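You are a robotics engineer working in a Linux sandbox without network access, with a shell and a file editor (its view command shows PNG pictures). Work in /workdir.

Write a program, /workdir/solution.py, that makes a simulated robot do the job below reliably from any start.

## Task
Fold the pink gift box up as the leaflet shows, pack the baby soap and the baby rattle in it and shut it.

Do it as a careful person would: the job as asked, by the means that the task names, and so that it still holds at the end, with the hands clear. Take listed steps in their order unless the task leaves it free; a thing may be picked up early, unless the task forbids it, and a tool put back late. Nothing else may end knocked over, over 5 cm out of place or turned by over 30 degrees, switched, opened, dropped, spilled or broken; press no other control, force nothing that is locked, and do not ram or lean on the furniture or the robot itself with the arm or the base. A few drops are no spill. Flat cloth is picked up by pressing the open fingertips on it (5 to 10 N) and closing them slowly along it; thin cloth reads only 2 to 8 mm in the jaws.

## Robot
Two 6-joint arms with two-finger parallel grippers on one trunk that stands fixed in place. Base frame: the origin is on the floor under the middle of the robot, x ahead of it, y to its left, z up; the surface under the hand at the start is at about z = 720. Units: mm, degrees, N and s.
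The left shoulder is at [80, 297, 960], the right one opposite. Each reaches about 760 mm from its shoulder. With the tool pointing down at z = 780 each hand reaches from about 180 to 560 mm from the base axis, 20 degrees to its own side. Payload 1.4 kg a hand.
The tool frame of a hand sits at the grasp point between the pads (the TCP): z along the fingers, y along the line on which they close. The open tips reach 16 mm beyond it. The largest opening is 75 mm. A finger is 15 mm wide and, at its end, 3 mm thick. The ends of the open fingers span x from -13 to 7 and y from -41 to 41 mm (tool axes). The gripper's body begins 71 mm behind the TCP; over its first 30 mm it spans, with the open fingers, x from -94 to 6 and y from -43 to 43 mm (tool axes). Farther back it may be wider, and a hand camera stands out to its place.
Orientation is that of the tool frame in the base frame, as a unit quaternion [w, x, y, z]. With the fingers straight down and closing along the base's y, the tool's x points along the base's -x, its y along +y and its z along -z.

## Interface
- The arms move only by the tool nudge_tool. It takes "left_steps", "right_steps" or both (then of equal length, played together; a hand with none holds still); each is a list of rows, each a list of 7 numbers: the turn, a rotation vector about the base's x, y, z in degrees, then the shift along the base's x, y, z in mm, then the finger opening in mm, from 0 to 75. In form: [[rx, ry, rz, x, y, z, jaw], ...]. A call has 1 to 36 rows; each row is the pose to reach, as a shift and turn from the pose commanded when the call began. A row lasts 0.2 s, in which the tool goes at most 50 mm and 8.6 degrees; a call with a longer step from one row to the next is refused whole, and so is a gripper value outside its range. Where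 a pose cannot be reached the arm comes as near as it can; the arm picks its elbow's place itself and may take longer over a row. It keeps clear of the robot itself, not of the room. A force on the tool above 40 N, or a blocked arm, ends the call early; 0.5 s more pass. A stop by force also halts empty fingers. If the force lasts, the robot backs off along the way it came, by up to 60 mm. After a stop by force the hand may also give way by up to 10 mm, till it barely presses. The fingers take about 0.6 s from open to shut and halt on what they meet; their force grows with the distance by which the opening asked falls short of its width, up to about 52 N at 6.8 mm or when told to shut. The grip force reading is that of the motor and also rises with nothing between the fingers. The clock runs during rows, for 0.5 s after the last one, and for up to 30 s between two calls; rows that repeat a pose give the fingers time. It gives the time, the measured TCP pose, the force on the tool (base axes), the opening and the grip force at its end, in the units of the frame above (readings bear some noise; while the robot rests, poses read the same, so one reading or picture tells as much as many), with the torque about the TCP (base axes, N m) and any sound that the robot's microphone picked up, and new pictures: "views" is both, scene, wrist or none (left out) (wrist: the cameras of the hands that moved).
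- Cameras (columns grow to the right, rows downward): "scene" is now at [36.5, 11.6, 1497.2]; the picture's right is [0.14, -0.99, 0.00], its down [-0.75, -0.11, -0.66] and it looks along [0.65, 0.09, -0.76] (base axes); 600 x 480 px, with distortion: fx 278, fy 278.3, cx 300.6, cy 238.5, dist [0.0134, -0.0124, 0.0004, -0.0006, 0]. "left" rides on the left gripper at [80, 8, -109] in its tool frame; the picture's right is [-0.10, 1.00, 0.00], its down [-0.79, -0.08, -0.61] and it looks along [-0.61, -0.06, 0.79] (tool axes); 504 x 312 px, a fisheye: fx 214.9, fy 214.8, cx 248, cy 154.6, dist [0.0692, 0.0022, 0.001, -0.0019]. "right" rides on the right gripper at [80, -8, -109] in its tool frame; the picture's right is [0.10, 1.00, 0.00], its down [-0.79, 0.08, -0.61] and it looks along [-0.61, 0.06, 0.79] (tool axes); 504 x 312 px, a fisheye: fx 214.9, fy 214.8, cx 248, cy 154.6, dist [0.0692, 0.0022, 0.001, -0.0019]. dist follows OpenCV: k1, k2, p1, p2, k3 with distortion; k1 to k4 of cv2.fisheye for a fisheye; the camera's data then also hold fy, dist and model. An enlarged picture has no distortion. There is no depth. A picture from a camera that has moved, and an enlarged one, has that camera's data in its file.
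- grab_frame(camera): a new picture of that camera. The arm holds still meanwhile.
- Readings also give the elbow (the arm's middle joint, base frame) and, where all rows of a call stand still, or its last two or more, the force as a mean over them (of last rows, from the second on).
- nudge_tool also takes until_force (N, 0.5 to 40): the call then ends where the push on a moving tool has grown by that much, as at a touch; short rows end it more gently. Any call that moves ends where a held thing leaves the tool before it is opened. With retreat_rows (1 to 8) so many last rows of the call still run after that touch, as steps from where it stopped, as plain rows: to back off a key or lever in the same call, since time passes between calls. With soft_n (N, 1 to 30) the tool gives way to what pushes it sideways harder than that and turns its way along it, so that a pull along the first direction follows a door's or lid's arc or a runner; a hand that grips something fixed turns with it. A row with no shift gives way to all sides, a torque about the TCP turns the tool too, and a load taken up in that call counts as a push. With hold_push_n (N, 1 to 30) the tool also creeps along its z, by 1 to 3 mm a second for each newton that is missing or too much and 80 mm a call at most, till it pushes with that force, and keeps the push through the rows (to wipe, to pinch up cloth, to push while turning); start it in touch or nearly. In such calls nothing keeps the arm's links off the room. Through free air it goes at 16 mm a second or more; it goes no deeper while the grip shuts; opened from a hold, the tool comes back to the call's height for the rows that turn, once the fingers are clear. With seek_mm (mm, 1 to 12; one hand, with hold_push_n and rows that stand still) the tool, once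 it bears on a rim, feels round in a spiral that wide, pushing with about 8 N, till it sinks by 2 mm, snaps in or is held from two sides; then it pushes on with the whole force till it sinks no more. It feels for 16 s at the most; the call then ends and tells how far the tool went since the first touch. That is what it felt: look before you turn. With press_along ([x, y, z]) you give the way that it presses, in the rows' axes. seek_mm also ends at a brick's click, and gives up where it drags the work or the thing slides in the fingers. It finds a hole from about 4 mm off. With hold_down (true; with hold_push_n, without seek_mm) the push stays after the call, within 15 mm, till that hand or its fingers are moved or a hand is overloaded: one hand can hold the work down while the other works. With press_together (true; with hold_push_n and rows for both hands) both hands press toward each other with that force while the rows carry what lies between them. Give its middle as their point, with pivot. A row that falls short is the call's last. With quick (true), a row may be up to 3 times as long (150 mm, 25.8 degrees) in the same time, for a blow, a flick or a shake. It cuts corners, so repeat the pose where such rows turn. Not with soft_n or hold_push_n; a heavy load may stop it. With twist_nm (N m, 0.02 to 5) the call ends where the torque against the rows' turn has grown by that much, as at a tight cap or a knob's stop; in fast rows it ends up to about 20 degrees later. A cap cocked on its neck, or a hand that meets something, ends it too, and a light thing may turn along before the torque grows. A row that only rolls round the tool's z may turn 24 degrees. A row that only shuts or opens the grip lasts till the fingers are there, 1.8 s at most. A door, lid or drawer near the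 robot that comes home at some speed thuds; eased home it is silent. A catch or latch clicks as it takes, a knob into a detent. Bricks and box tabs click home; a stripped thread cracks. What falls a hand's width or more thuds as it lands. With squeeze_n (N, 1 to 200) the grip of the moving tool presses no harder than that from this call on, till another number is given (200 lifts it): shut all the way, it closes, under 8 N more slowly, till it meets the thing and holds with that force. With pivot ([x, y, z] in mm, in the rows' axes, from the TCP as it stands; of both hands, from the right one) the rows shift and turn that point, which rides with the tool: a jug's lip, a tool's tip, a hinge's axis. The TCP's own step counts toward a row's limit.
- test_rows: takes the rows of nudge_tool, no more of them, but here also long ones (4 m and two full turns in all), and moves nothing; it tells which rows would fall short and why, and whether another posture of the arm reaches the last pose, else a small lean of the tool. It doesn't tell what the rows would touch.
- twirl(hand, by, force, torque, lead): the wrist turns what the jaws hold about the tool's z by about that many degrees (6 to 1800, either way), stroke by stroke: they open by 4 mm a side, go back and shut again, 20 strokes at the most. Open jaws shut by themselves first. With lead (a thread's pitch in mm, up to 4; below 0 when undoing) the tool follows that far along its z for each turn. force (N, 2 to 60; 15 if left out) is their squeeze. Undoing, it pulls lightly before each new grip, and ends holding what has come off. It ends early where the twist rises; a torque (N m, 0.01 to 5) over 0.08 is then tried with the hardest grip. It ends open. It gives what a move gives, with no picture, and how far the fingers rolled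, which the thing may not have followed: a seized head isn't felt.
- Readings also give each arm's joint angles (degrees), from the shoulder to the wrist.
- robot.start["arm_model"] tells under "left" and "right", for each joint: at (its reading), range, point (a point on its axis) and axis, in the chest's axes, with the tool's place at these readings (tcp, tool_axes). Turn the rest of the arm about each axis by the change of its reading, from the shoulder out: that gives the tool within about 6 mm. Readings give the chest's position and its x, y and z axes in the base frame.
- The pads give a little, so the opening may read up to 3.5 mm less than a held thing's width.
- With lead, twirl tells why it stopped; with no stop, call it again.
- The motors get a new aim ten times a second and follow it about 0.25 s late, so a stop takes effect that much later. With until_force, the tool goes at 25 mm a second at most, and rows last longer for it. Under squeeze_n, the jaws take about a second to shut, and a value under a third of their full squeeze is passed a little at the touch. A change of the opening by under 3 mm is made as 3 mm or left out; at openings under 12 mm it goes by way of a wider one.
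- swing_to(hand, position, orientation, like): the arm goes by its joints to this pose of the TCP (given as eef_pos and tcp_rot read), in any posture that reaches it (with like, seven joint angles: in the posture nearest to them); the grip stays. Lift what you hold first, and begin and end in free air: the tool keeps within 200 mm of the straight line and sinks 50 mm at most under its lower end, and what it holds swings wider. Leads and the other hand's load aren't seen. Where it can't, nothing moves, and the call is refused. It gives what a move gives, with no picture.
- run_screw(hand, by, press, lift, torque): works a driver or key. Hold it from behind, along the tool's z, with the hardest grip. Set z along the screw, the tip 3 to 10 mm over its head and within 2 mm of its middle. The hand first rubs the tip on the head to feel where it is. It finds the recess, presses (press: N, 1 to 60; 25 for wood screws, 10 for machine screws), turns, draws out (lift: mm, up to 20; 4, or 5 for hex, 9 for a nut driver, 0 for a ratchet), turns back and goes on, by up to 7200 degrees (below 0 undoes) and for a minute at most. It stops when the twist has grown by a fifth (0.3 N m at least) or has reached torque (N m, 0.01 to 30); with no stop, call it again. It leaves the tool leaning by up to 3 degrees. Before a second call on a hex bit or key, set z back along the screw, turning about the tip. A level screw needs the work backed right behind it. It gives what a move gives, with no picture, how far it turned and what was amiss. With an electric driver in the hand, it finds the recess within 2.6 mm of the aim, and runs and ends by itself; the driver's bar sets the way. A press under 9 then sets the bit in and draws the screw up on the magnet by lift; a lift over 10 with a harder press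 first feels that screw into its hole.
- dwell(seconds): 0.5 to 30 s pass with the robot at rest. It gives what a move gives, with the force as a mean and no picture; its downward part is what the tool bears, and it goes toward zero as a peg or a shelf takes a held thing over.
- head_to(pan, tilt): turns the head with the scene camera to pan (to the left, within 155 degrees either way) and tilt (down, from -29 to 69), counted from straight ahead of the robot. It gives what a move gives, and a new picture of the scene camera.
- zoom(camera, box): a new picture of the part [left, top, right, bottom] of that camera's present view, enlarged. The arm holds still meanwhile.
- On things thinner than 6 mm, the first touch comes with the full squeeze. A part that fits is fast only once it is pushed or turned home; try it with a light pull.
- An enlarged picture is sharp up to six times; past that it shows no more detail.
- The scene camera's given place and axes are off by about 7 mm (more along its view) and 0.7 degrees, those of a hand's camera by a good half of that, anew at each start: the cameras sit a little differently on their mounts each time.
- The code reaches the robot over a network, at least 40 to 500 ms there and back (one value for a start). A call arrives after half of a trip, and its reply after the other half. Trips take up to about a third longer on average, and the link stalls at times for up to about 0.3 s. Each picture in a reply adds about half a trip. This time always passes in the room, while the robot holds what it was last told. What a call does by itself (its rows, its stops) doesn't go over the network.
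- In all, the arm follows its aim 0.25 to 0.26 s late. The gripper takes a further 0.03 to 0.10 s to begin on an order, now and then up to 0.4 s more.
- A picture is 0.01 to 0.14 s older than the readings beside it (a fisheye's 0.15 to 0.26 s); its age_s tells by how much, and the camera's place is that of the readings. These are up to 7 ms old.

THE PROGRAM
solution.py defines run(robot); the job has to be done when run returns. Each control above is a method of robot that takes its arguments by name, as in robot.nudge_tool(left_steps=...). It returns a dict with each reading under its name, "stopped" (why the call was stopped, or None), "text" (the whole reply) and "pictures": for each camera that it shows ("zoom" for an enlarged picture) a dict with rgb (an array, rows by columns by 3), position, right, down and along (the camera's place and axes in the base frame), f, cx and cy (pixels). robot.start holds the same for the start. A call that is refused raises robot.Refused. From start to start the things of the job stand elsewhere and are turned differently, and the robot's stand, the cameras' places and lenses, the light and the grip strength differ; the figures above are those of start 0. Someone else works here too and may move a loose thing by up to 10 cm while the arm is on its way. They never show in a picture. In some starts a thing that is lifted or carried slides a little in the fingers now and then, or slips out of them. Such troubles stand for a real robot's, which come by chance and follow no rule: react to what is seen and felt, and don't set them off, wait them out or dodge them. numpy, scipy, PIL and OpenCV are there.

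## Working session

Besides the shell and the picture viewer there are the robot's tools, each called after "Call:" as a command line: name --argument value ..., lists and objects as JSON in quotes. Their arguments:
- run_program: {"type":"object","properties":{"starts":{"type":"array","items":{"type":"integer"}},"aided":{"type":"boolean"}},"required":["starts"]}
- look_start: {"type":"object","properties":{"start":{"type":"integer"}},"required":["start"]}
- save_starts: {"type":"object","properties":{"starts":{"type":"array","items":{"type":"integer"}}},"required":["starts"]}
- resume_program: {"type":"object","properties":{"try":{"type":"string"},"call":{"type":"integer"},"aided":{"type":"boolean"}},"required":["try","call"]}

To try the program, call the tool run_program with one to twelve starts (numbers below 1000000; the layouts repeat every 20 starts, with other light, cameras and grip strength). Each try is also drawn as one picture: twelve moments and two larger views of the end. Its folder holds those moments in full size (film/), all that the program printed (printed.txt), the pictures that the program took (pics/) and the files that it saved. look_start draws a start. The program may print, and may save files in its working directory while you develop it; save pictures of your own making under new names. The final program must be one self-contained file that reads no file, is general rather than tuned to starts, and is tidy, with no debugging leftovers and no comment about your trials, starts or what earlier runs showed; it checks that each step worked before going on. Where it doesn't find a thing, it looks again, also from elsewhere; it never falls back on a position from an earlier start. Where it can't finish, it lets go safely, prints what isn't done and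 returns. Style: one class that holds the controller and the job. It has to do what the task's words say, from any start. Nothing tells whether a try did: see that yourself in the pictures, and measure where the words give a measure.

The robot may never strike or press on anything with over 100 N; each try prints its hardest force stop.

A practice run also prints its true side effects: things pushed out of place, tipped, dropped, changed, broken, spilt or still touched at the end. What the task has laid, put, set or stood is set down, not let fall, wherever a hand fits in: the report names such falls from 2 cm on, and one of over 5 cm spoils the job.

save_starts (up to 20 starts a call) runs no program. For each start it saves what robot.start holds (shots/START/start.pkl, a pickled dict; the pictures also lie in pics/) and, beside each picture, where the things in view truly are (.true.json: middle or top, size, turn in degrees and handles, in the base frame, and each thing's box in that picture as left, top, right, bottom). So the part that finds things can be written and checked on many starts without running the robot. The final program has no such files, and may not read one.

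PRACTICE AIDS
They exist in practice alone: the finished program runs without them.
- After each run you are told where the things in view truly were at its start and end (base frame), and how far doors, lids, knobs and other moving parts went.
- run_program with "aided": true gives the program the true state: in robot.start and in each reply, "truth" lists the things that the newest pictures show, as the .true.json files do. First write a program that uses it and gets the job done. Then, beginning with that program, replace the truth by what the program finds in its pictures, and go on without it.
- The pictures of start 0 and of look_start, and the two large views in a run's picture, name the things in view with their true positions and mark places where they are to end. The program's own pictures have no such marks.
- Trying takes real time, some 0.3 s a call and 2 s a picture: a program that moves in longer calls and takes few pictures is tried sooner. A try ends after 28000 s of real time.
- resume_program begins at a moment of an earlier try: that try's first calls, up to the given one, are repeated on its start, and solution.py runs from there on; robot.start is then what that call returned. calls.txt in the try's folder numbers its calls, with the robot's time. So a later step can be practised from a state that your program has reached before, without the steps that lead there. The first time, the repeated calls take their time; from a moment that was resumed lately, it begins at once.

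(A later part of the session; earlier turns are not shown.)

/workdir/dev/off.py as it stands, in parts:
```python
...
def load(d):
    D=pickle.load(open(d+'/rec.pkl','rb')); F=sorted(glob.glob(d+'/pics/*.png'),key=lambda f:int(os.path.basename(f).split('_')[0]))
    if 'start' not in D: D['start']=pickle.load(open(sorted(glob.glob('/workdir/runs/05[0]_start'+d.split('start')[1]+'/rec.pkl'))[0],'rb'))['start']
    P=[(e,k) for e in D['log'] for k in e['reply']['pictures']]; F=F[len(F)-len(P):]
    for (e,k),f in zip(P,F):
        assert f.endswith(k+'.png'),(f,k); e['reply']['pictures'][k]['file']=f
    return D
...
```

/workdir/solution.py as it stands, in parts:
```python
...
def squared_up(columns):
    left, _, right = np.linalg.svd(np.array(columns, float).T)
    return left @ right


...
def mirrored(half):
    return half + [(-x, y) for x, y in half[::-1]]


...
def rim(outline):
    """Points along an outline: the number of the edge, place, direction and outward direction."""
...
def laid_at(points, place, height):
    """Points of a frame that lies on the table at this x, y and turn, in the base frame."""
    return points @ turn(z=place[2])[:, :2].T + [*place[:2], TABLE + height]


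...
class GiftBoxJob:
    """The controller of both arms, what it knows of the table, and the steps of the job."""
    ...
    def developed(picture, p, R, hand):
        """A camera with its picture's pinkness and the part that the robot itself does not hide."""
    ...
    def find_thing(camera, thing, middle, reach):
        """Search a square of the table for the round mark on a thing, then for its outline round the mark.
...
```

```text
truly, parts that move: right pink door pivot pin slides from 0 (shut) to 8 (open) mm: -0 at the start, -0 to -0 on the way, -0 at the end; pink gift box lid flap turns from 90 (shut) to 0 (open) degrees: 0 at the start, 0 to 112.7 on the way, 86.1 at the end; pink gift box lid turns from 90 (shut) to 0 (open) degrees: -0 at the start, -0.2 to 93.7 on the way, 93.7 at the end; pink gift box left lid wing turns from 90 (shut) to 0 (open) degrees: 0 at the start, 0 to 164.4 on the way, 94.2 at the end; pink gift box inner wall turns from 90 (shut) to 0 (open) degrees: -0 at the start, -0 to 110.9 on the way, 88 at the end; pink gift box right lid wing turns from 90 (shut) to 0 (open) degrees: 0 at the start, 0 to 155.6 on the way, 90 at the end; pink gift box wall top turns from 90 (shut) to 0 (open) degrees: -0 at the start, -0 to 97.3 on the way, 91.2 at the end; pink gift box front wall turns from 90 (shut) to 0 (open) degrees: -0 at the start, -0.1 to 90.6 on the way, 89.5 at the end
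The box is folded, packed and shut.

start 106: the program ran to its end; ended at 1504 s after 838 calls; force stops 1, the hardest at 40 N; side effects: none; picture: runs/066_start106/film.png
truly, at the start (base frame, mm): pink gift box middle [310.0, -97.0, 721.0], turned 147.0 degrees; baby soap middle [534.0, 178.0, 729.0], turned -88.0 degrees; pink gift box inside top [309.0, -99.0, 723.0], turned 147.0 degrees; baby rattle middle [501.0, -343.0, 729.0], turned 97.0 degrees; pink gift box left back ear middle [354.0, -236.0, 721.0], turned to 0.0 degrees (shut 90.0, open 0.0); pink gift box left lid wing middle [294.0, -307.0, 721.0], turned to 0.0 degrees (shut 90.0, open 0.0); pink gift box back wall middle [259.0, -175.0, 721.0], turned to -0.0 degrees (shut 90.0, open 0.0); pink gift box lid middle [211.0, -249.0, 721.0], turned to -0.0 degrees (shut 90.0, open 0.0); pink gift box left side middle [405.0, -159.0, 721.0], turned to -0.0 degrees (shut 90.0, open 0.0); right pink door pivot pin middle [458.0, 649.0, 866.0], slid to -0.0 (shut 0.0, open 8.0); pink gift box lid flap middle [165.0, -319.0, 721.0], turned to 0.0 degrees (shut 90.0, open 0.0); pink gift box right lid wing middle [124.0, -196.0, 721.0], turned to 0.0 degrees (shut 90.0, open 0.0); pink gift box right back ear middle [164.0, -113.0, 721.0], turned to 0.0 degrees (shut 90.0, open 0.0); pink gift box left front ear middle [455.0, -81.0, 721.0], turned to -0.0 degrees (shut 90.0, open 0.0); pink gift box front wall middle [361.0, -19.0, 721.0], turned to -0.0 degrees (shut 90.0, open 0.0); pink gift box right side middle [215.0, -36.0, 721.0], turned to -0.0 degrees (shut 90.0, open 0.0)
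truly, at the end (base frame, mm): pink gift box middle [382.0, 41.0, 721.0], turned 179.0 degrees; pink gift box wall top middle [383.0, 105.0, 775.0], turned to 89.6 degrees (shut 90.0, open 0.0); screwdriver middle [630.0, -519.0, 731.0], turned 84.0 degrees; pink gift box right front ear middle [326.0, 105.0, 747.0], turned to 89.6 degrees (shut 90.0, open 0.0); pink gift box front wall middle [383.0, 108.0, 748.0], turned to 89.5 degrees (shut 90.0, open 0.0); pink gift box inner wall middle [383.0, 101.0, 748.0], turned to 89.6 degrees (shut 90.0, open 0.0); pink gift box lid flap middle [383.0, 96.0, 749.0], turned to 86.0 degrees (shut 90.0, open 0.0); screwdriver middle [668.0, 401.0, 733.0], turned 42.0 degrees; pink gift box right side middle [296.0, 42.0, 748.0], turned to 91.3 degrees (shut 90.0, open 0.0); pink gift box right lid wing middle [300.0, 38.0, 753.0], turned to 91.3 degrees (shut 90.0, open 0.0); pink gift box lid middle [382.0, 34.0, 773.0], turned to 93.8 degrees (shut 90.0, open 0.0); loose right pink cabinet door middle [642.0, 677.0, 855.0], turned 132.0 degrees; pink gift box right back ear middle [324.0, -21.0, 747.0], turned to 89.5 degrees (shut 90.0, open 0.0); pink gift box back wall middle [381.0, -27.0, 748.0], turned to 87.7 degrees (shut 90.0, open 0.0)
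truly, parts that move: pink gift box left back ear turns from 90 (shut) to 0 (open) degrees: 0 at the start, -65.7 to 163.5 on the way, 89.5 at the end; pink gift box left lid wing turns from 90 (shut) to 0 (open) degrees: 0 at the start, 0 to 158.9 on the way, 92.9 at the end; pink gift box back wall turns from 90 (shut) to 0 (open) degrees: -0 at the start, -1.2 to 90.5 on the way, 87.7 at the end; pink gift box lid turns from 90 (shut) to 0 (open) degrees: -0 at the start, -0.1 to 93.8 on the way, 93.8 at the end; pink gift box left side turns from 90 (shut) to 0 (open) degrees: -0 at the start, -0 to 157.1 on the way, 89.8 at the end; right pink door pivot pin slides from 0 (shut) to 8 (open) mm: -0 at the start, -0 to -0 on the way, -0 at the end; pink gift box lid flap turns from 90 (shut) to 0 (open) degrees: 0 at the start, 0 to 117.8 on the way, 86 at the end; pink gift box right lid wing turns from 90 (shut) to 0 (open) degrees: 0 at the start, 0 to 156.1 on the way, 91.3 at the end
Trouble in the step "make room": the baby soap is not between the fingers
Trouble in the step "lay out the blank": stopped in row 6 (right hand): the force on the tool passed its limit at 40 N (the readings are from after the stop); the commanded pose is now the measured one
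The box is folded, packed and shut.

start 107: the program ran to its end; ended at 1451 s after 868 calls; force stops 0; side effects: none; picture: runs/066_start107/film.png
truly, at the start (base frame, mm): pink gift box middle [302.0, 32.0, 721.0], turned -158.0 degrees; baby soap middle [493.0, 285.0, 729.0], turned -11.0 degrees; pink gift box inside top [302.0, 30.0, 723.0], turned -158.0 degrees; baby rattle middle [470.0, -316.0, 729.0], turned -69.0 degrees; pink gift box back wall middle [336.0, -55.0, 721.0], turned to -0.0 degrees (shut 90.0, open 0.0); pink gift box lid middle [369.0, -136.0, 721.0], turned to -0.0 degrees (shut 90.0, open 0.0); pink gift box right lid wing middle [276.0, -177.0, 721.0], turned to 0.0 degrees (shut 90.0, open 0.0); pink gift box right back ear middle [231.0, -96.0, 721.0], turned to 0.0 degrees (shut 90.0, open 0.0); right pink door pivot pin middle [408.0, 750.0, 866.0], slid to -0.0 (shut 0.0, open 8.0); pink gift box lid flap middle [400.0, -214.0, 721.0], turned to 0.0 degrees (shut 90.0, open 0.0); pink gift box left lid wing middle [464.0, -101.0, 721.0], turned to 0.0 degrees (shut 90.0, open 0.0); pink gift box left back ear middle [441.0, -12.0, 721.0], turned to 0.0 degrees (shut 90.0, open 0.0); pink gift box right side middle [197.0, -10.0, 721.0], turned to -0.0 degrees (shut 90.0, open 0.0); pink gift box left side middle [407.0, 74.0, 721.0], turned to -0.0 degrees (shut 90.0, open 0.0); pink gift box front wall middle [267.0, 119.0, 721.0], turned to -0.0 degrees (shut 90.0, open 0.0); pink gift box right front ear middle [162.0, 76.0, 721.0], turned to -0.0 degrees (shut 90.0, open 0.0)
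truly, at the end (base frame, mm): pink gift box middle [384.0, 31.0, 721.0], turned 179.0 degrees; screwdriver middle [580.0, -418.0, 731.0], turned 84.0 degrees; pink gift box wall top middle [385.0, 94.0, 775.0], turned to 85.5 degrees (shut 90.0, open 0.0); pink gift box right front ear middle [328.0, 95.0, 748.0], turned to 89.6 degrees (shut 90.0, open 0.0); screwdriver middle [618.0, 501.0, 733.0], turned 42.0 degrees; pink gift box front wall middle [385.0, 98.0, 748.0], turned to 89.5 degrees (shut 90.0, open 0.0); pink gift box inner wall middle [385.0, 91.0, 749.0], turned to 93.7 degrees (shut 90.0, open 0.0); pink gift box lid flap middle [385.0, 86.0, 749.0], turned to 85.8 degrees (shut 90.0, open 0.0); cabinet top panel middle [234.0, -765.0, 740.0], turned -94.0 degrees; pink gift box right side middle [298.0, 32.0, 748.0], turned to 90.9 degrees (shut 90.0, open 0.0); pink gift box right back ear middle [326.0, -32.0, 748.0], turned to 89.5 degrees (shut 90.0, open 0.0); pink gift box right lid wing middle [303.0, 27.0, 753.0], turned to 92.2 degrees (shut 90.0, open 0.0); pink gift box back wall middle [383.0, -37.0, 748.0], turned to 87.7 degrees (shut 90.0, open 0.0); pink gift box lid middle [384.0, 24.0, 773.0], turned to 94.0 degrees (shut 90.0, open 0.0)
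truly, parts that move: pink gift box back wall turns from 90 (shut) to 0 (open) degrees: -0 at the start, -1.4 to 90.5 on the way, 87.7 at the end; pink gift box lid turns from 90 (shut) to 0 (open) degrees: -0 at the start, -0.2 to 94 on the way, 94 at the end; pink gift box right lid wing turns from 90 (shut) to 0 (open) degrees: 0 at the start, 0 to 158.2 on the way, 92.2 at the end; pink gift box right back ear turns from 90 (shut) to 0 (open) degrees: 0 at the start, -69.4 to 162.5 on the way, 89.5 at the end; right pink door pivot pin slides from 0 (shut) to 8 (open) mm: -0 at the start, -0 to -0 on the way, -0 at the end; pink gift box lid flap turns from 90 (shut) to 0 (open) degrees: 0 at the start, 0 to 112 on the way, 85.8 at the end; pink gift box left lid wing turns from 90 (shut) to 0 (open) degrees: 0 at the start, 0 to 163.6 on the way, 95.5 at the end; pink gift box left back ear turns from 90 (shut) to 0 (open) degrees: 0 at the start, -68.2 to 163.1 on the way, 89.5 at the end
Trouble in the step "make room": the baby soap is not between the fingers
The box is folded, packed and shut.

start 108: the program ran to its end; ended at 1404 s after 804 calls; force stops 0; side effects: none; picture: runs/066_start108/film.png
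truly, at the start (base frame, mm): pink gift box middle [301.0, 37.0, 721.0], turned 159.0 degrees; baby soap middle [496.0, 259.0, 729.0], turned 179.0 degrees; pink gift box inside top [300.0, 36.0, 723.0], turned 159.0 degrees; baby rattle middle [519.0, -275.0, 729.0], turned 177.0 degrees; right pink door pivot pin middle [408.0, 749.0, 866.0], slid to -0.0 (shut 0.0, open 8.0); pink gift box left back ear middle [374.0, -90.0, 721.0], turned to 0.0 degrees (shut 90.0, open 0.0); pink gift box back wall middle [268.0, -50.0, 721.0], turned to -0.0 degrees (shut 90.0, open 0.0); pink gift box left lid wing middle [330.0, -171.0, 721.0], turned to 0.0 degrees (shut 90.0, open 0.0); pink gift box lid middle [236.0, -132.0, 721.0], turned to -0.0 degrees (shut 90.0, open 0.0); pink gift box left side middle [407.0, -3.0, 721.0], turned to -0.0 degrees (shut 90.0, open 0.0); pink gift box lid flap middle [207.0, -210.0, 721.0], turned to 0.0 degrees (shut 90.0, open 0.0); pink gift box right lid wing middle [140.0, -99.0, 721.0], turned to 0.0 degrees (shut 90.0, open 0.0); pink gift box right back ear middle [162.0, -9.0, 721.0], turned to 0.0 degrees (shut 90.0, open 0.0); pink gift box right side middle [195.0, 77.0, 721.0], turned to -0.0 degrees (shut 90.0, open 0.0); pink gift box left front ear middle [440.0, 83.0, 721.0], turned to -0.0 degrees (shut 90.0, open 0.0); pink gift box front wall middle [334.0, 124.0, 721.0], turned to -0.0 degrees (shut 90.0, open 0.0)
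truly, at the end (base frame, mm): pink gift box middle [376.0, 38.0, 721.0], turned -180.0 degrees; screwdriver middle [580.0, -419.0, 731.0], turned 84.0 degrees; pink gift box wall top middle [376.0, 102.0, 774.0], turned to 93.2 degrees (shut 90.0, open 0.0); pink gift box front wall middle [376.0, 105.0, 748.0], turned to 89.5 degrees (shut 90.0, open 0.0); screwdriver middle [618.0, 501.0, 733.0], turned 42.0 degrees; pink gift box inner wall middle [376.0, 98.0, 748.0], turned to 86.0 degrees (shut 90.0, open 0.0); pink gift box lid flap middle [376.0, 93.0, 750.0], turned to 86.2 degrees (shut 90.0, open 0.0); cabinet top panel middle [234.0, -765.0, 740.0], turned -94.0 degrees; pink gift box right side middle [291.0, 37.0, 748.0], turned to 91.4 degrees (shut 90.0, open 0.0); pink gift box right lid wing middle [294.0, 33.0, 753.0], turned to 90.2 degrees (shut 90.0, open 0.0); pink gift box lid middle [376.0, 31.0, 773.0], turned to 93.5 degrees (shut 90.0, open 0.0); pink gift box right back ear middle [320.0, -26.0, 747.0], turned to 89.5 degrees (shut 90.0, open 0.0); pink gift box back wall middle [377.0, -29.0, 748.0], turned to 87.7 degrees (shut 90.0, open 0.0)
truly, parts that move: right pink door pivot pin slides from 0 (shut) to 8 (open) mm: -0 at the start, -0 to -0 on the way, -0 at the end; pink gift box left back ear turns from 90 (shut) to 0 (open) degrees: 0 at the start, -61.3 to 156.2 on the way, 89.5 at the end; pink gift box back wall turns from 90 (shut) to 0 (open) degrees: -0 at the start, -1.2 to 90.5 on the way, 87.7 at the end; pink gift box left lid wing turns from 90 (shut) to 0 (open) degrees: 0 at the start, 0 to 162.3 on the way, 94.8 at the end; pink gift box lid turns from 90 (shut) to 0 (open) degrees: -0 at the start, -0.1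 to 93.6 on the way, 93.5 at the end; pink gift box left side turns from 90 (shut) to 0 (open) degrees: -0 at the start, -0 to 155.7 on the way, 89.7 at the end; pink gift box lid flap turns from 90 (shut) to 0 (open) degrees: 0 at the start, 0 to 117.3 on the way, 86.2 at the end; pink gift box right lid wing turns from 90 (shut) to 0 (open) degrees: 0 at the start, 0 to 154.1 on the way, 90.2 at the end
The box is folded, packed and shut.

start 109: the program ran to its end; ended at 1406 s after 818 calls; force stops 0; side effects: none; picture: runs/066_start109/film.png
truly, at the start (base frame, mm): pink gift box middle [388.0, 127.0, 721.0], turned 155.0 degrees; baby soap middle [602.0, 291.0, 729.0], turned -119.0 degrees; pink gift box inside top [388.0, 126.0, 723.0], turned 155.0 degrees; baby rattle middle [578.0, -238.0, 729.0], turned 117.0 degrees; pink gift box right front ear middle [325.0, 259.0, 721.0], turned to -0.0 degrees (shut 90.0, open 0.0); cabinet top panel middle [334.0, -715.0, 740.0], turned -94.0 degrees; pink gift box inner wall middle [453.0, 265.0, 721.0], turned to -0.0 degrees (shut 90.0, open 0.0); pink gift box lid flap middle [276.0, -112.0, 721.0], turned to 0.0 degrees (shut 90.0, open 0.0); pink gift box wall top middle [441.0, 239.0, 721.0], turned to -0.0 degrees (shut 90.0, open 0.0); screwdriver middle [680.0, -369.0, 731.0], turned 84.0 degrees; pink gift box front wall middle [428.0, 212.0, 721.0], turned to -0.0 degrees (shut 90.0, open 0.0); pink gift box right side middle [286.0, 175.0, 721.0], turned to -0.0 degrees (shut 90.0, open 0.0); pink gift box left lid wing middle [402.0, -83.0, 721.0], turned to 0.0 degrees (shut 90.0, open 0.0); screwdriver middle [718.0, 551.0, 733.0], turned 42.0 degrees
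truly, at the end (base frame, mm): pink gift box middle [377.0, 37.0, 721.0], turned 179.0 degrees; cabinet top panel middle [334.0, -715.0, 740.0], turned -94.0 degrees; pink gift box wall top middle [379.0, 101.0, 775.0], turned to 83.9 degrees (shut 90.0, open 0.0); pink gift box right front ear middle [322.0, 102.0, 748.0], turned to 89.6 degrees (shut 90.0, open 0.0); pink gift box front wall middle [379.0, 104.0, 748.0], turned to 89.5 degrees (shut 90.0, open 0.0); pink gift box inner wall middle [379.0, 97.0, 749.0], turned to 95.3 degrees (shut 90.0, open 0.0); pink gift box lid flap middle [378.0, 92.0, 750.0], turned to 86.4 degrees (shut 90.0, open 0.0); screwdriver middle [680.0, -369.0, 731.0], turned 84.0 degrees; pink gift box right side middle [291.0, 39.0, 748.0], turned to 90.8 degrees (shut 90.0, open 0.0); pink gift box right lid wing middle [295.0, 34.0, 754.0], turned to 89.5 degrees (shut 90.0, open 0.0); pink gift box lid middle [377.0, 30.0, 773.0], turned to 93.4 degrees (shut 90.0, open 0.0); pink gift box right back ear middle [319.0, -25.0, 748.0], turned to 89.5 degrees (shut 90.0, open 0.0); pink gift box back wall middle [376.0, -31.0, 748.0], turned to 87.7 degrees (shut 90.0, open 0.0)
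truly, parts that move: pink gift box right front ear turns from 90 (shut) to 0 (open) degrees: -0 at the start, -59.6 to 171.9 on the way, 89.6 at the end; pink gift box inner wall turns from 90 (shut) to 0 (open) degrees: -0 at the start, -0 to 107.2 on the way, 95.3 at the end; pink gift box lid flap turns from 90 (shut) to 0 (open) degrees: 0 at the start, 0 to 112.4 on the way, 86.4 at the end; pink gift box wall top turns from 90 (shut) to 0 (open) degrees: -0 at the start, -0.1 to 89 on the way, 83.9 at the end; pink gift box front wall turns from 90 (shut) to 0 (open) degrees: -0 at the start, -0.1 to 90.6 on the way, 89.5 at the end; pink gift box right side turns from 90 (shut) to 0 (open) degrees: -0 at the start, -0 to 155.2 on the way, 90.8 at the end; pink gift box left lid wing turns from 90 (shut) to 0 (open) degrees: 0 at the start, 0 to 163.4 on the way, 94.8 at the end; pink gift box right back ear turns from 90 (shut) to 0 (open) degrees: 0 at the start, -59.6 to 170.6 on the way, 89.5 at the end
The box is folded, packed and shut.

start 110: the program ran to its end; ended at 1506 s after 836 calls; force stops 0; side effects: none; picture: runs/066_start110/film.png
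truly, at the start (base frame, mm): pink gift box middle [317.0, -33.0, 721.0], turned 154.0 degrees; baby soap middle [483.0, 182.0, 729.0], turned -50.0 degrees; pink gift box inside top [316.0, -34.0, 723.0], turned 154.0 degrees; baby rattle middle [501.0, -366.0, 729.0], turned 30.0 degrees; right pink door pivot pin middle [408.0, 649.0, 866.0], slid to -0.0 (shut 0.0, open 8.0); pink gift box left lid wing middle [328.0, -243.0, 721.0], turned to 0.0 degrees (shut 90.0, open 0.0); pink gift box lid middle [238.0, -196.0, 721.0], turned to -0.0 degrees (shut 90.0, open 0.0); pink gift box left back ear middle [378.0, -165.0, 721.0], turned to 0.0 degrees (shut 90.0, open 0.0); pink gift box lid flap middle [201.0, -271.0, 721.0], turned to 0.0 degrees (shut 90.0, open 0.0); pink gift box back wall middle [276.0, -117.0, 721.0], turned to -0.0 degrees (shut 90.0, open 0.0); pink gift box left side middle [418.0, -82.0, 721.0], turned to -0.0 degrees (shut 90.0, open 0.0); pink gift box right lid wing middle [145.0, -154.0, 721.0], turned to 0.0 degrees (shut 90.0, open 0.0); pink gift box right back ear middle [175.0, -67.0, 721.0], turned to 0.0 degrees (shut 90.0, open 0.0); pink gift box right side middle [215.0, 17.0, 721.0], turned to -0.0 degrees (shut 90.0, open 0.0); pink gift box left front ear middle [459.0, 2.0, 721.0], turned to -0.0 degrees (shut 90.0, open 0.0); screwdriver middle [618.0, 401.0, 733.0], turned 42.0 degrees
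truly, at the end (base frame, mm): pink gift box middle [378.0, 42.0, 721.0], turned -180.0 degrees; screwdriver middle [580.0, -519.0, 731.0], turned 84.0 degrees; pink gift box wall top middle [378.0, 106.0, 775.0], turned to 88.0 degrees (shut 90.0, open 0.0); screwdriver middle [618.0, 401.0, 733.0], turned 42.0 degrees; pink gift box right front ear middle [321.0, 105.0, 747.0], turned to 89.6 degrees (shut 90.0, open 0.0); pink gift box front wall middle [378.0, 109.0, 748.0], turned to 89.5 degrees (shut 90.0, open 0.0); pink gift box inner wall middle [378.0, 102.0, 749.0], turned to 91.2 degrees (shut 90.0, open 0.0); pink gift box lid flap middle [378.0, 97.0, 750.0], turned to 86.4 degrees (shut 90.0, open 0.0); loose right pink cabinet door middle [592.0, 677.0, 855.0], turned 132.0 degrees; pink gift box right side middle [292.0, 42.0, 748.0], turned to 91.3 degrees (shut 90.0, open 0.0); pink gift box right lid wing middle [296.0, 37.0, 754.0], turned to 90.6 degrees (shut 90.0, open 0.0); pink gift box lid middle [378.0, 35.0, 773.0], turned to 93.4 degrees (shut 90.0, open 0.0); gift box leaflet middle [674.0, -246.0, 853.0], turned -88.0 degrees; pink gift box right back ear middle [322.0, -21.0, 747.0], turned to 89.5 degrees (shut 90.0, open 0.0); pink gift box back wall middle [378.0, -26.0, 748.0], turned to 87.7 degrees (shut 90.0, open 0.0)
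truly, parts that move: right pink door pivot pin slides from 0 (shut) to 8 (open) mm: -0 at the start, -0 to -0 on the way, -0 at the end; pink gift box left lid wing turns from 90 (shut) to 0 (open) degrees: 0 at the start, 0 to 161.5 on the way, 94.2 at the end; pink gift box lid turns from 90 (shut) to 0 (open) degrees: -0 at the start, -0.2 to 93.4 on the way, 93.4 at the end; pink gift box left back ear turns from 90 (shut) to 0 (open) degrees: 0 at the start, -63.4 to 160.5 on the way, 89.5 at the end; pink gift box lid flap turns from 90 (shut) to 0 (open) degrees: 0 at the start, 0 to 113.6 on the way, 86.4 at the end; pink gift box back wall turns from 90 (shut) to 0 (open) degrees: -0 at the start, -1.2 to 90.5 on the way, 87.7 at the end; pink gift box left side turns from 90 (shut) to 0 (open) degrees: -0 at the start, -0 to 156.4 on the way, 89.7 at the end; pink gift box right lid wing turns from 90 (shut) to 0 (open) degrees: 0 at the start, 0 to 159.8 on the way, 90.6 at the end
The box is folded, packed and shut.

start 111: the program ran to its end; ended at 1359 s after 797 calls; force stops 0; side effects: none; picture: runs/066_start111/film.png
truly, at the start (base frame, mm): pink gift box middle [388.0, -67.0, 721.0], turned -165.0 degrees; baby soap middle [601.0, 162.0, 729.0], turned -83.0 degrees; pink gift box inside top [388.0, -69.0, 723.0], turned -165.0 degrees; baby rattle middle [565.0, -427.0, 729.0], turned 126.0 degrees; loose right pink cabinet door middle [692.0, 627.0, 855.0], turned 132.0 degrees; pink gift box right lid wing middle [338.0, -272.0, 721.0], turned to 0.0 degrees (shut 90.0, open 0.0); pink gift box lid flap middle [458.0, -322.0, 721.0], turned to 0.0 degrees (shut 90.0, open 0.0); cabinet top panel middle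 [334.0, -915.0, 740.0], turned -94.0 degrees; screwdriver middle [718.0, 351.0, 733.0], turned 42.0 degrees; screwdriver middle [680.0, -569.0, 731.0], turned 84.0 degrees; pink gift box lid middle [436.0, -242.0, 721.0], turned to -0.0 degrees (shut 90.0, open 0.0)
truly, at the end (base frame, mm): pink gift box middle [379.0, 30.0, 721.0], turned 180.0 degrees; pink gift box wall top middle [379.0, 93.0, 774.0], turned to 92.2 degrees (shut 90.0, open 0.0); pink gift box right front ear middle [322.0, 94.0, 748.0], turned to 89.6 degrees (shut 90.0, open 0.0); pink gift box front wall middle [379.0, 97.0, 748.0], turned to 89.5 degrees (shut 90.0, open 0.0); pink gift box inner wall middle [379.0, 89.0, 748.0], turned to 87.0 degrees (shut 90.0, open 0.0); pink gift box lid flap middle [379.0, 85.0, 748.0], turned to 85.4 degrees (shut 90.0, open 0.0); screwdriver middle [680.0, -569.0, 731.0], turned 84.0 degrees; pink gift box right back ear middle [321.0, -33.0, 748.0], turned to 89.5 degrees (shut 90.0, open 0.0); pink gift box right side middle [292.0, 30.0, 748.0], turned to 90.5 degrees (shut 90.0, open 0.0); pink gift box right lid wing middle [297.0, 26.0, 752.0], turned to 91.7 degrees (shut 90.0, open 0.0); pink gift box back wall middle [378.0, -38.0, 748.0], turned to 87.8 degrees (shut 90.0, open 0.0); pink gift box lid middle [378.0, 23.0, 772.0], turned to 94.4 degrees (shut 90.0, open 0.0)
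truly, parts that move: pink gift box right lid wing turns from 90 (shut) to 0 (open) degrees: 0 at the start, 0 to 157.4 on the way, 91.7 at the end; pink gift box lid flap turns from 90 (shut) to 0 (open) degrees: 0 at the start, 0 to 113 on the way, 85.4 at the end; pink gift box lid turns from 90 (shut) to 0 (open) degrees: -0 at the start, -0.1 to 94.4 on the way, 94.4 at the end; pink gift box inner wall turns from 90 (shut) to 0 (open) degrees: -0 at the start, -0 to 109.6 on the way, 87 at the end; pink gift box wall top turns from 90 (shut) to 0 (open) degrees: -0 at the start, -0.1 to 97.5 on the way, 92.2 at the end; pink gift box right back ear turns from 90 (shut) to 0 (open) degrees: 0 at the start, -57 to 172 on the way, 89.5 at the end; pink gift box back wall turns from 90 (shut) to 0 (open) degrees: -0 at the start, -0.9 to 90.5 on the way, 87.8 at the end; pink gift box left lid wing turns from 90 (shut) to 0 (open) degrees: 0 at the start, 0 to 162 on the way, 94.5 at the end
The box is folded, packed and shut.
```

```bash
cd /workdir; cat src/*.py | cmp - solution.py && cmp solution.py runs/066_start100/solution.py && echo "solution.py = the file that ran"; ls -d runs/066_* runs/067_* 2>/dev/null; ls runs/066_start103; ls runs/066_start103/pics | grep png | tail -16 | tr '\n' ' '; echo; tail -5 runs/066_start103/calls.txt; cat runs/066_start103/printed.txt
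```

```text
solution.py = the file that ran
runs/066_start100
runs/066_start101
runs/066_start102
runs/066_start103
runs/066_start104
runs/066_start105
runs/066_start106
runs/066_start107
runs/066_start108
runs/066_start109
runs/066_start110
runs/066_start111
calls.txt
film
film.png
pics
printed.txt
solution.py
729_zoom.png 733_right.png 753_scene.png 754_zoom.png 755_zoom.png 756_zoom.png 758_scene.png 759_zoom.png 762_zoom.png 763_left.png 776_zoom.png 777_left.png 786_zoom.png 787_left.png 798_scene.png 799_zoom.png 
738 1253.9 s nudge_tool
739 1264.5 s dwell
740 1265.8 s dwell
741 1265.8 s grab_frame
742 1266.6 s zoom
The box is folded, packed and shut.
```

```bash
cd /workdir; cat > dev/ends.py <<'EOF'
"""Montage per start: the box just before shutting, and at the end."""
import sys, glob, os
from PIL import Image, ImageDraw
run, out = sys.argv[1], sys.argv[2]
dirs = sorted(glob.glob(f'/workdir/runs/{run}_start*'))
if len(sys.argv) > 3:
    dirs = [d for d in dirs if d.split('start')[-1] in sys.argv[3:]]
W, H = 330, 264
sheet = Image.new('RGB', (4 * W, H * ((len(dirs) + 1) // 2)))
for k, d in enumerate(dirs):
    pics = sorted(glob.glob(d + '/pics/*.png'), key=lambda p: int(os.path.basename(p).split('_')[0]))
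    kinds = [os.path.basename(p).split('_')[1][:-4] for p in pics]
    scenes = [i for i, c in enumerate(kinds) if c == 'scene']
    before, end = pics[scenes[-2] + 1], pics[-1]
    for j, p in enumerate((before, end)):
        im = Image.open(p).convert('RGB').resize((W, H), Image.LANCZOS)
        ImageDraw.Draw(im).text((4, 4), d.split('_')[-1] + ' ' + os.path.basename(p), fill=(0, 0, 255))
        sheet.paste(im, ((2 * (k % 2) + j) * W, (k // 2) * H))
sheet.save(out)
EOF
python3 dev/ends.py 066 pics/ends_066a.png 100 101 102 103 104 105; python3 dev/ends.py 066 pics/ends_066b.png 106 107 108 109 110 111
```

```text
(no output)
```

View /workdir/pics/ends_066a.png

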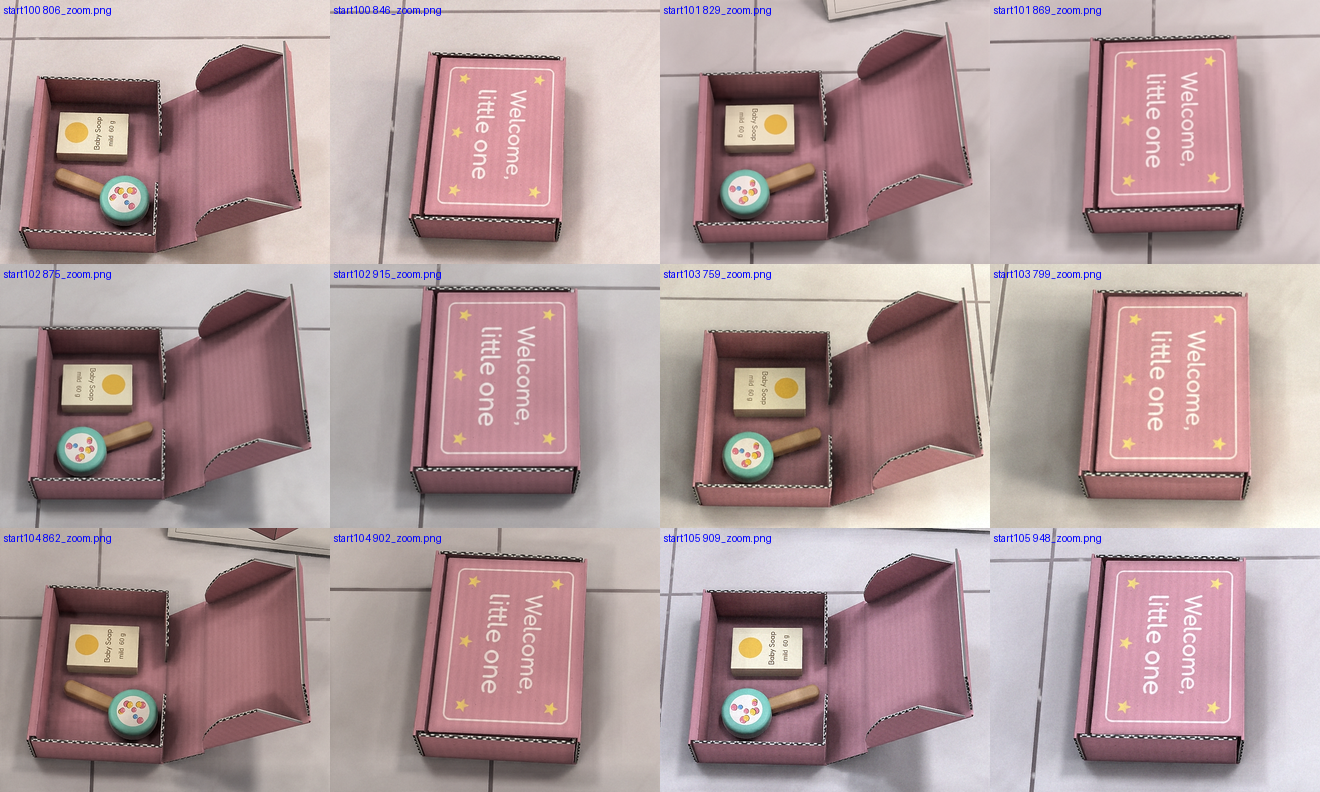

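View /workdir/pics/ends_066b.png

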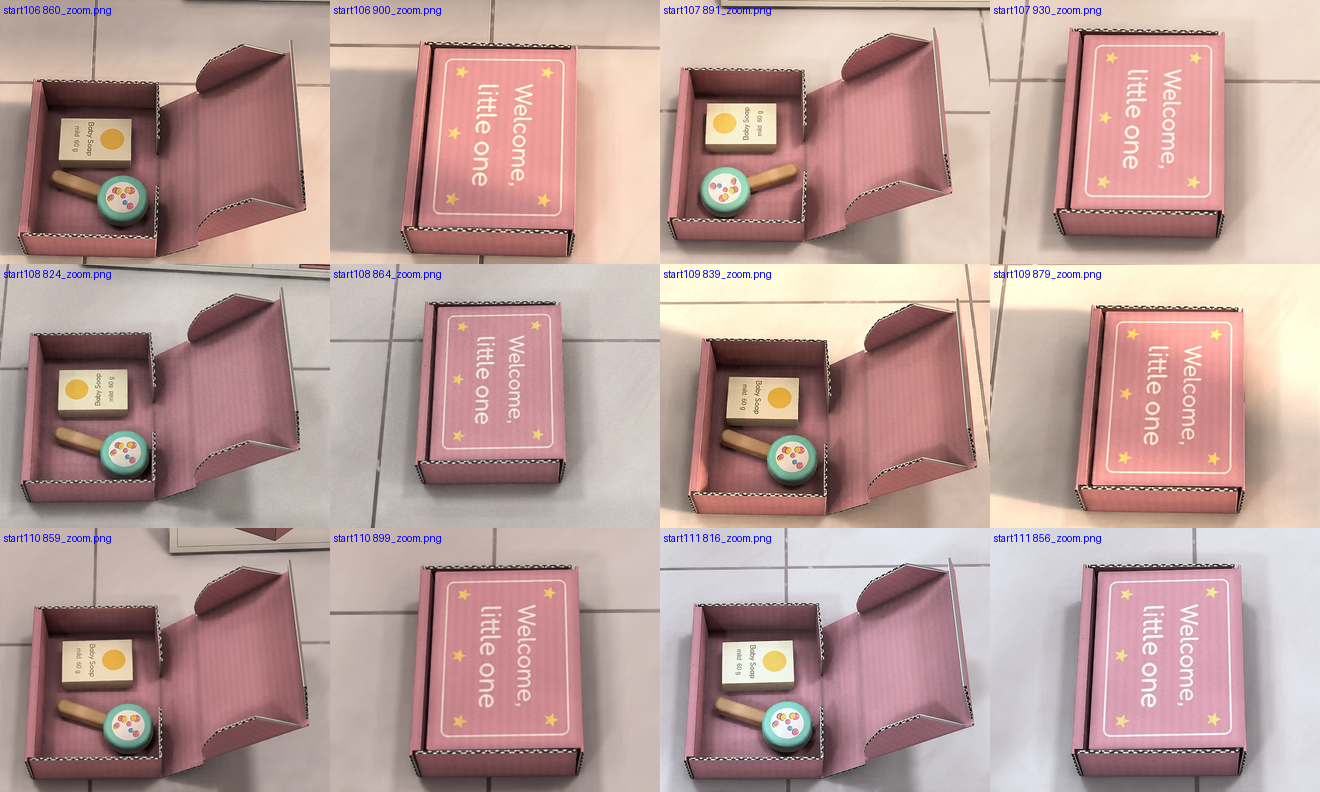

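```bash
cd /workdir
cp -r src dev/src_066; for s in 101 102 106 107; do echo "== $s"; sed -n 38,85p runs/066_start$s/calls.txt | awk '{printf "%s:%s ", $1, substr($4,1,5)}'; echo; ls runs/066_start$s/pics | grep png | sort -n | sed -n 18,34p | tr '\n' ' '; echo; done
```

```text
== 101
38:nudge 39:dwell 40:zoom 41:grab_ 42:nudge 43:zoom 44:zoom 45:nudge 46:nudge 47:dwell 48:grab_ 49:nudge 50:nudge 51:nudge 52:nudge 53:nudge 54:nudge 55:nudge 56:nudge 57:nudge 58:nudge 59:zoom 60:zoom 61:nudge 62:nudge 63:dwell 64:grab_ 65:nudge 66:nudge 67:nudge 68:nudge 69:nudge 70:nudge 71:nudge 72:nudge 73:nudge 74:nudge 75:nudge 76:nudge 77:nudge 78:nudge 79:nudge 80:nudge 81:nudge 82:nudge 83:zoom 84:zoom 85:zoom 
040_right.png 044_zoom.png 045_right.png 049_zoom.png 050_right.png 053_zoom.png 054_zoom.png 059_left.png 074_zoom.png 075_zoom.png 080_left.png 104_zoom.png 105_zoom.png 106_zoom.png 111_right.png 134_zoom.png 136_zoom.png 
== 102
38:nudge 39:dwell 40:zoom 41:grab_ 42:nudge 43:zoom 44:zoom 45:nudge 46:nudge 47:dwell 48:grab_ 49:nudge 50:nudge 51:nudge 52:nudge 53:nudge 54:nudge 55:nudge 56:nudge 57:nudge 58:nudge 59:nudge 60:nudge 61:nudge 62:nudge 63:nudge 64:swing 65:nudge 66:swing 67:nudge 68:zoom 69:zoom 70:nudge 71:nudge 72:dwell 73:grab_ 74:nudge 75:nudge 76:nudge 77:nudge 78:nudge 79:nudge 80:nudge 81:nudge 82:nudge 83:nudge 84:nudge 85:nudge 
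039_right.png 042_zoom.png 044_right.png 047_zoom.png 049_right.png 051_zoom.png 052_zoom.png 057_left.png 082_zoom.png 083_zoom.png 088_left.png 111_zoom.png 112_zoom.png 113_zoom.png 118_right.png 141_zoom.png 143_zoom.png 
== 106
38:nudge 39:dwell 40:zoom 41:grab_ 42:nudge 43:zoom 44:zoom 45:nudge 46:nudge 47:dwell 48:grab_ 49:nudge 50:nudge 51:nudge 52:nudge 53:nudge 54:nudge 55:nudge 56:nudge 57:nudge 58:nudge 59:nudge 60:nudge 61:nudge 62:zoom 63:zoom 64:nudge 65:nudge 66:dwell 67:grab_ 68:nudge 69:nudge 70:nudge 71:nudge 72:nudge 73:nudge 74:nudge 75:nudge 76:nudge 77:nudge 78:nudge 79:nudge 80:nudge 81:nudge 82:nudge 83:nudge 84:nudge 85:nudge 
038_right.png 042_zoom.png 043_right.png 047_zoom.png 048_right.png 050_zoom.png 052_zoom.png 057_left.png 075_zoom.png 076_zoom.png 081_left.png 104_zoom.png 105_zoom.png 108_zoom.png 111_zoom.png 112_right.png 130_zoom.png 
== 107
38:nudge 39:dwell 40:zoom 41:grab_ 42:nudge 43:zoom 44:zoom 45:nudge 46:nudge 47:dwell 48:grab_ 49:nudge 50:nudge 51:nudge 52:nudge 53:nudge 54:nudge 55:nudge 56:nudge 57:nudge 58:nudge 59:nudge 60:nudge 61:nudge 62:zoom 63:zoom 64:nudge 65:nudge 66:dwell 67:grab_ 68:nudge 69:nudge 70:nudge 71:nudge 72:nudge 73:nudge 74:nudge 75:nudge 76:nudge 77:nudge 78:nudge 79:nudge 80:nudge 81:nudge 82:nudge 83:nudge 84:nudge 85:nudge 
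039_right.png 042_zoom.png 044_right.png 047_zoom.png 048_right.png 051_zoom.png 052_zoom.png 057_left.png 075_zoom.png 076_zoom.png 081_left.png 105_zoom.png 106_zoom.png 107_zoom.png 112_right.png 134_zoom.png 137_zoom.png 
```

```bash
cd /workdir; python3 - <<'EOF'
from PIL import Image, ImageDraw
rows = {101: ['054_zoom', '059_left', '075_zoom', '080_left'],
        102: ['052_zoom', '057_left', '083_zoom', '088_left'],
        106: ['052_zoom', '057_left', '076_zoom', '081_left'],
        107: ['052_zoom', '057_left', '076_zoom', '081_left']}
widths, H = [300, 390, 300, 390], 240
sheet = Image.new('RGB', (sum(widths), H * len(rows)))
for r, (s, names) in enumerate(rows.items()):
    for c, n in enumerate(names):
        im = Image.open(f'runs/066_start{s}/pics/{n}.png').convert('RGB').resize((widths[c], H), Image.LANCZOS)
        ImageDraw.Draw(im).text((4, 4), f'{s} {n}', fill=(0, 0, 255))
        sheet.paste(im, (sum(widths[:c]), r * H))
sheet.save('pics/soap_066.png')
EOF
```

```text
(no output)
```

View /workdir/pics/soap_066.png

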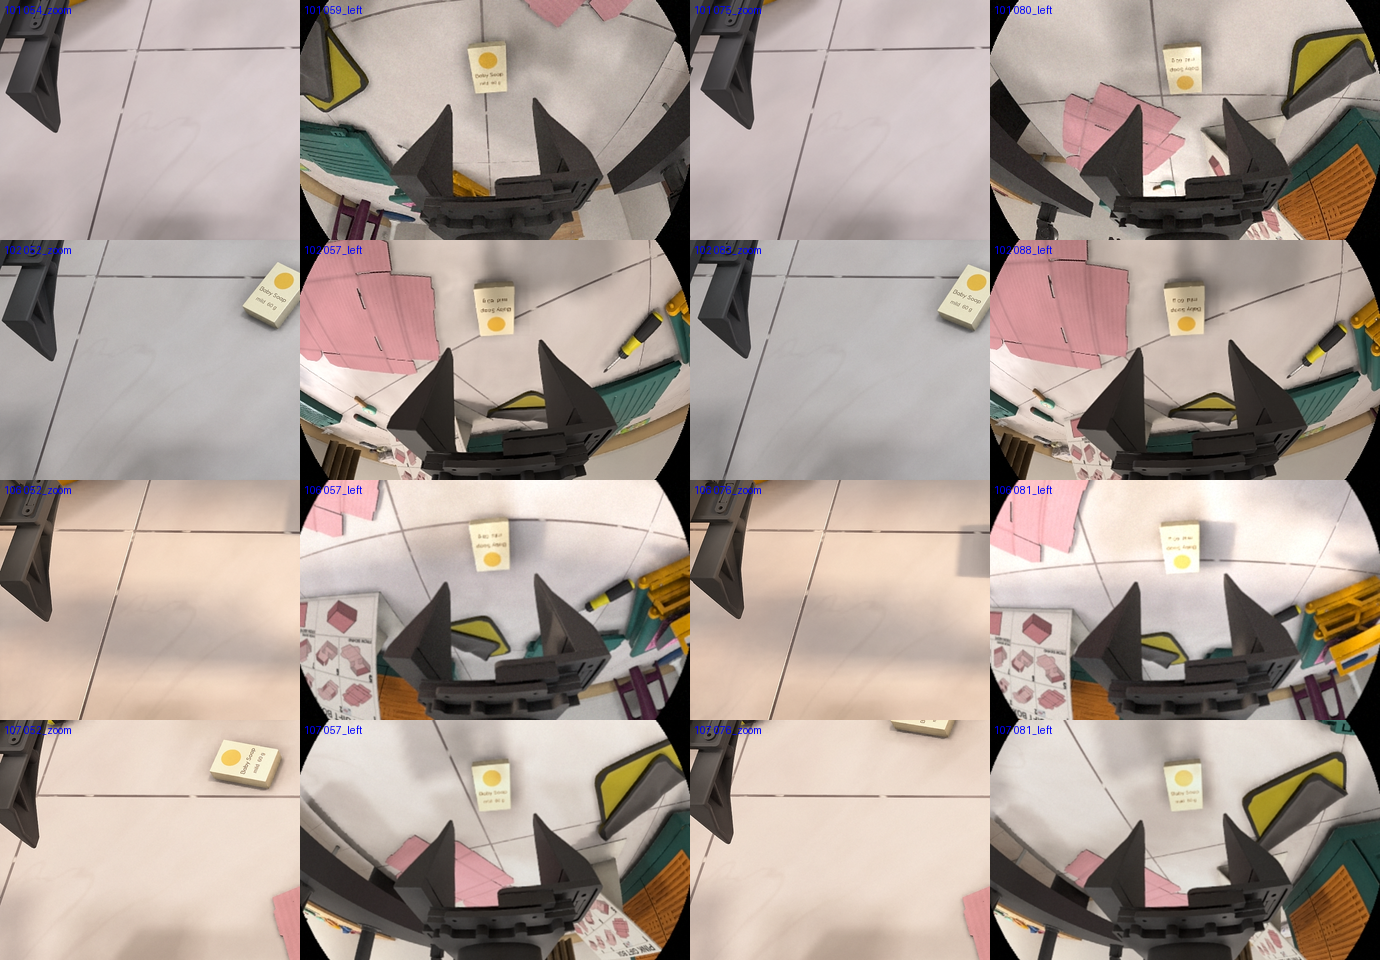

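```bash
cd /workdir; cat > dev/shift.py <<'EOF'
"""Where the scene zooms of a try show a thing (uncalibrated camera; good for differences)."""
import sys, glob, os, json, numpy as np
from PIL import Image
sys.path.insert(0, '/workdir')
import importlib.util
spec = importlib.util.spec_from_file_location('sol', '/workdir/runs/066_start100/solution.py')
S = importlib.util.module_from_spec(spec); spec.loader.exec_module(S)
run, which, lo, hi = sys.argv[1], sys.argv[2], int(sys.argv[3]), int(sys.argv[4])
base = getattr(S, which)
thing = S.SimpleNamespace(**{**base, 'outline': S.rim(np.array(S.mirrored(base['outline']), float))}, place=None)
for p in sorted(glob.glob(f'/workdir/runs/{run}/pics/*_zoom.png')):
    n = int(os.path.basename(p).split('_')[0])
    if not lo <= n <= hi: continue
    d = json.load(open(p[:-3] + 'json'))
    d = d.get('camera', d) if isinstance(d.get('camera'), dict) else d
    if d['position'][2] < 1300: continue
    d['rgb'] = np.array(Image.open(p).convert('RGB'))
    cam = S.GiftBoxJob.developed(d, np.array(d['position']), S.squared_up([d[k] for k in ('right', 'down', 'along')]), None)
    if S.GiftBoxJob.find_thing(cam, thing, (490, 300 if which == 'SOAP' else -300), 270):
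        print(run, n, np.round(thing.place), 'middle', np.round(S.laid_at(np.array([0, -17.5]), thing.place, 0)[:2]))
EOF
cat runs/066_start101/pics/054_zoom.json | head -c 500; echo; for s in 101 102 106 107; do python3 dev/shift.py 066_start$s SOAP 50 84 2>&1 | tail -4; done; python3 dev/shift.py 066_start104 SOAP 740 830 2>&1 | tail
```

```text
{"position": [22.2, -0.2, 1480.0], "right": [-0.0024, -1.0, 0.0], "down": [-0.8831, 0.0021, -0.4691], "along": [0.4691, -0.0011, -0.8831], "f": 1338.6, "cx": 947.1, "cy": 189.2, "age_s": 0.026}
066_start101 53 [ 494.  127. -175.] middle [492. 144.]
066_start101 74 [ 542.   86. -174.] middle [540. 103.]
066_start102 51 [ 495.  250. -117.] middle [479. 258.]
066_start102 52 [ 495.  249. -118.] middle [480. 257.]
066_start102 82 [ 493.  245. -112.] middle [477. 252.]
066_start102 83 [ 493.  245. -113.] middle [477. 252.]
066_start106 50 [539. 179. -87.] middle [522. 178.]
066_start106 75 [479. 194. -85.] middle [462. 192.]
066_start107 51 [501. 319. -13.] middle [497. 302.]
066_start107 52 [501. 319. -12.] middle [497. 302.]
066_start107 75 [580. 346. -11.] middle [577. 329.]
066_start104 782 [394. 383.  89.] middle [411. 383.]
066_start104 804 [360. 295.  88.] middle [377. 294.]
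066_start104 830 [410.  54.  -3.] middle [409.  37.]
```

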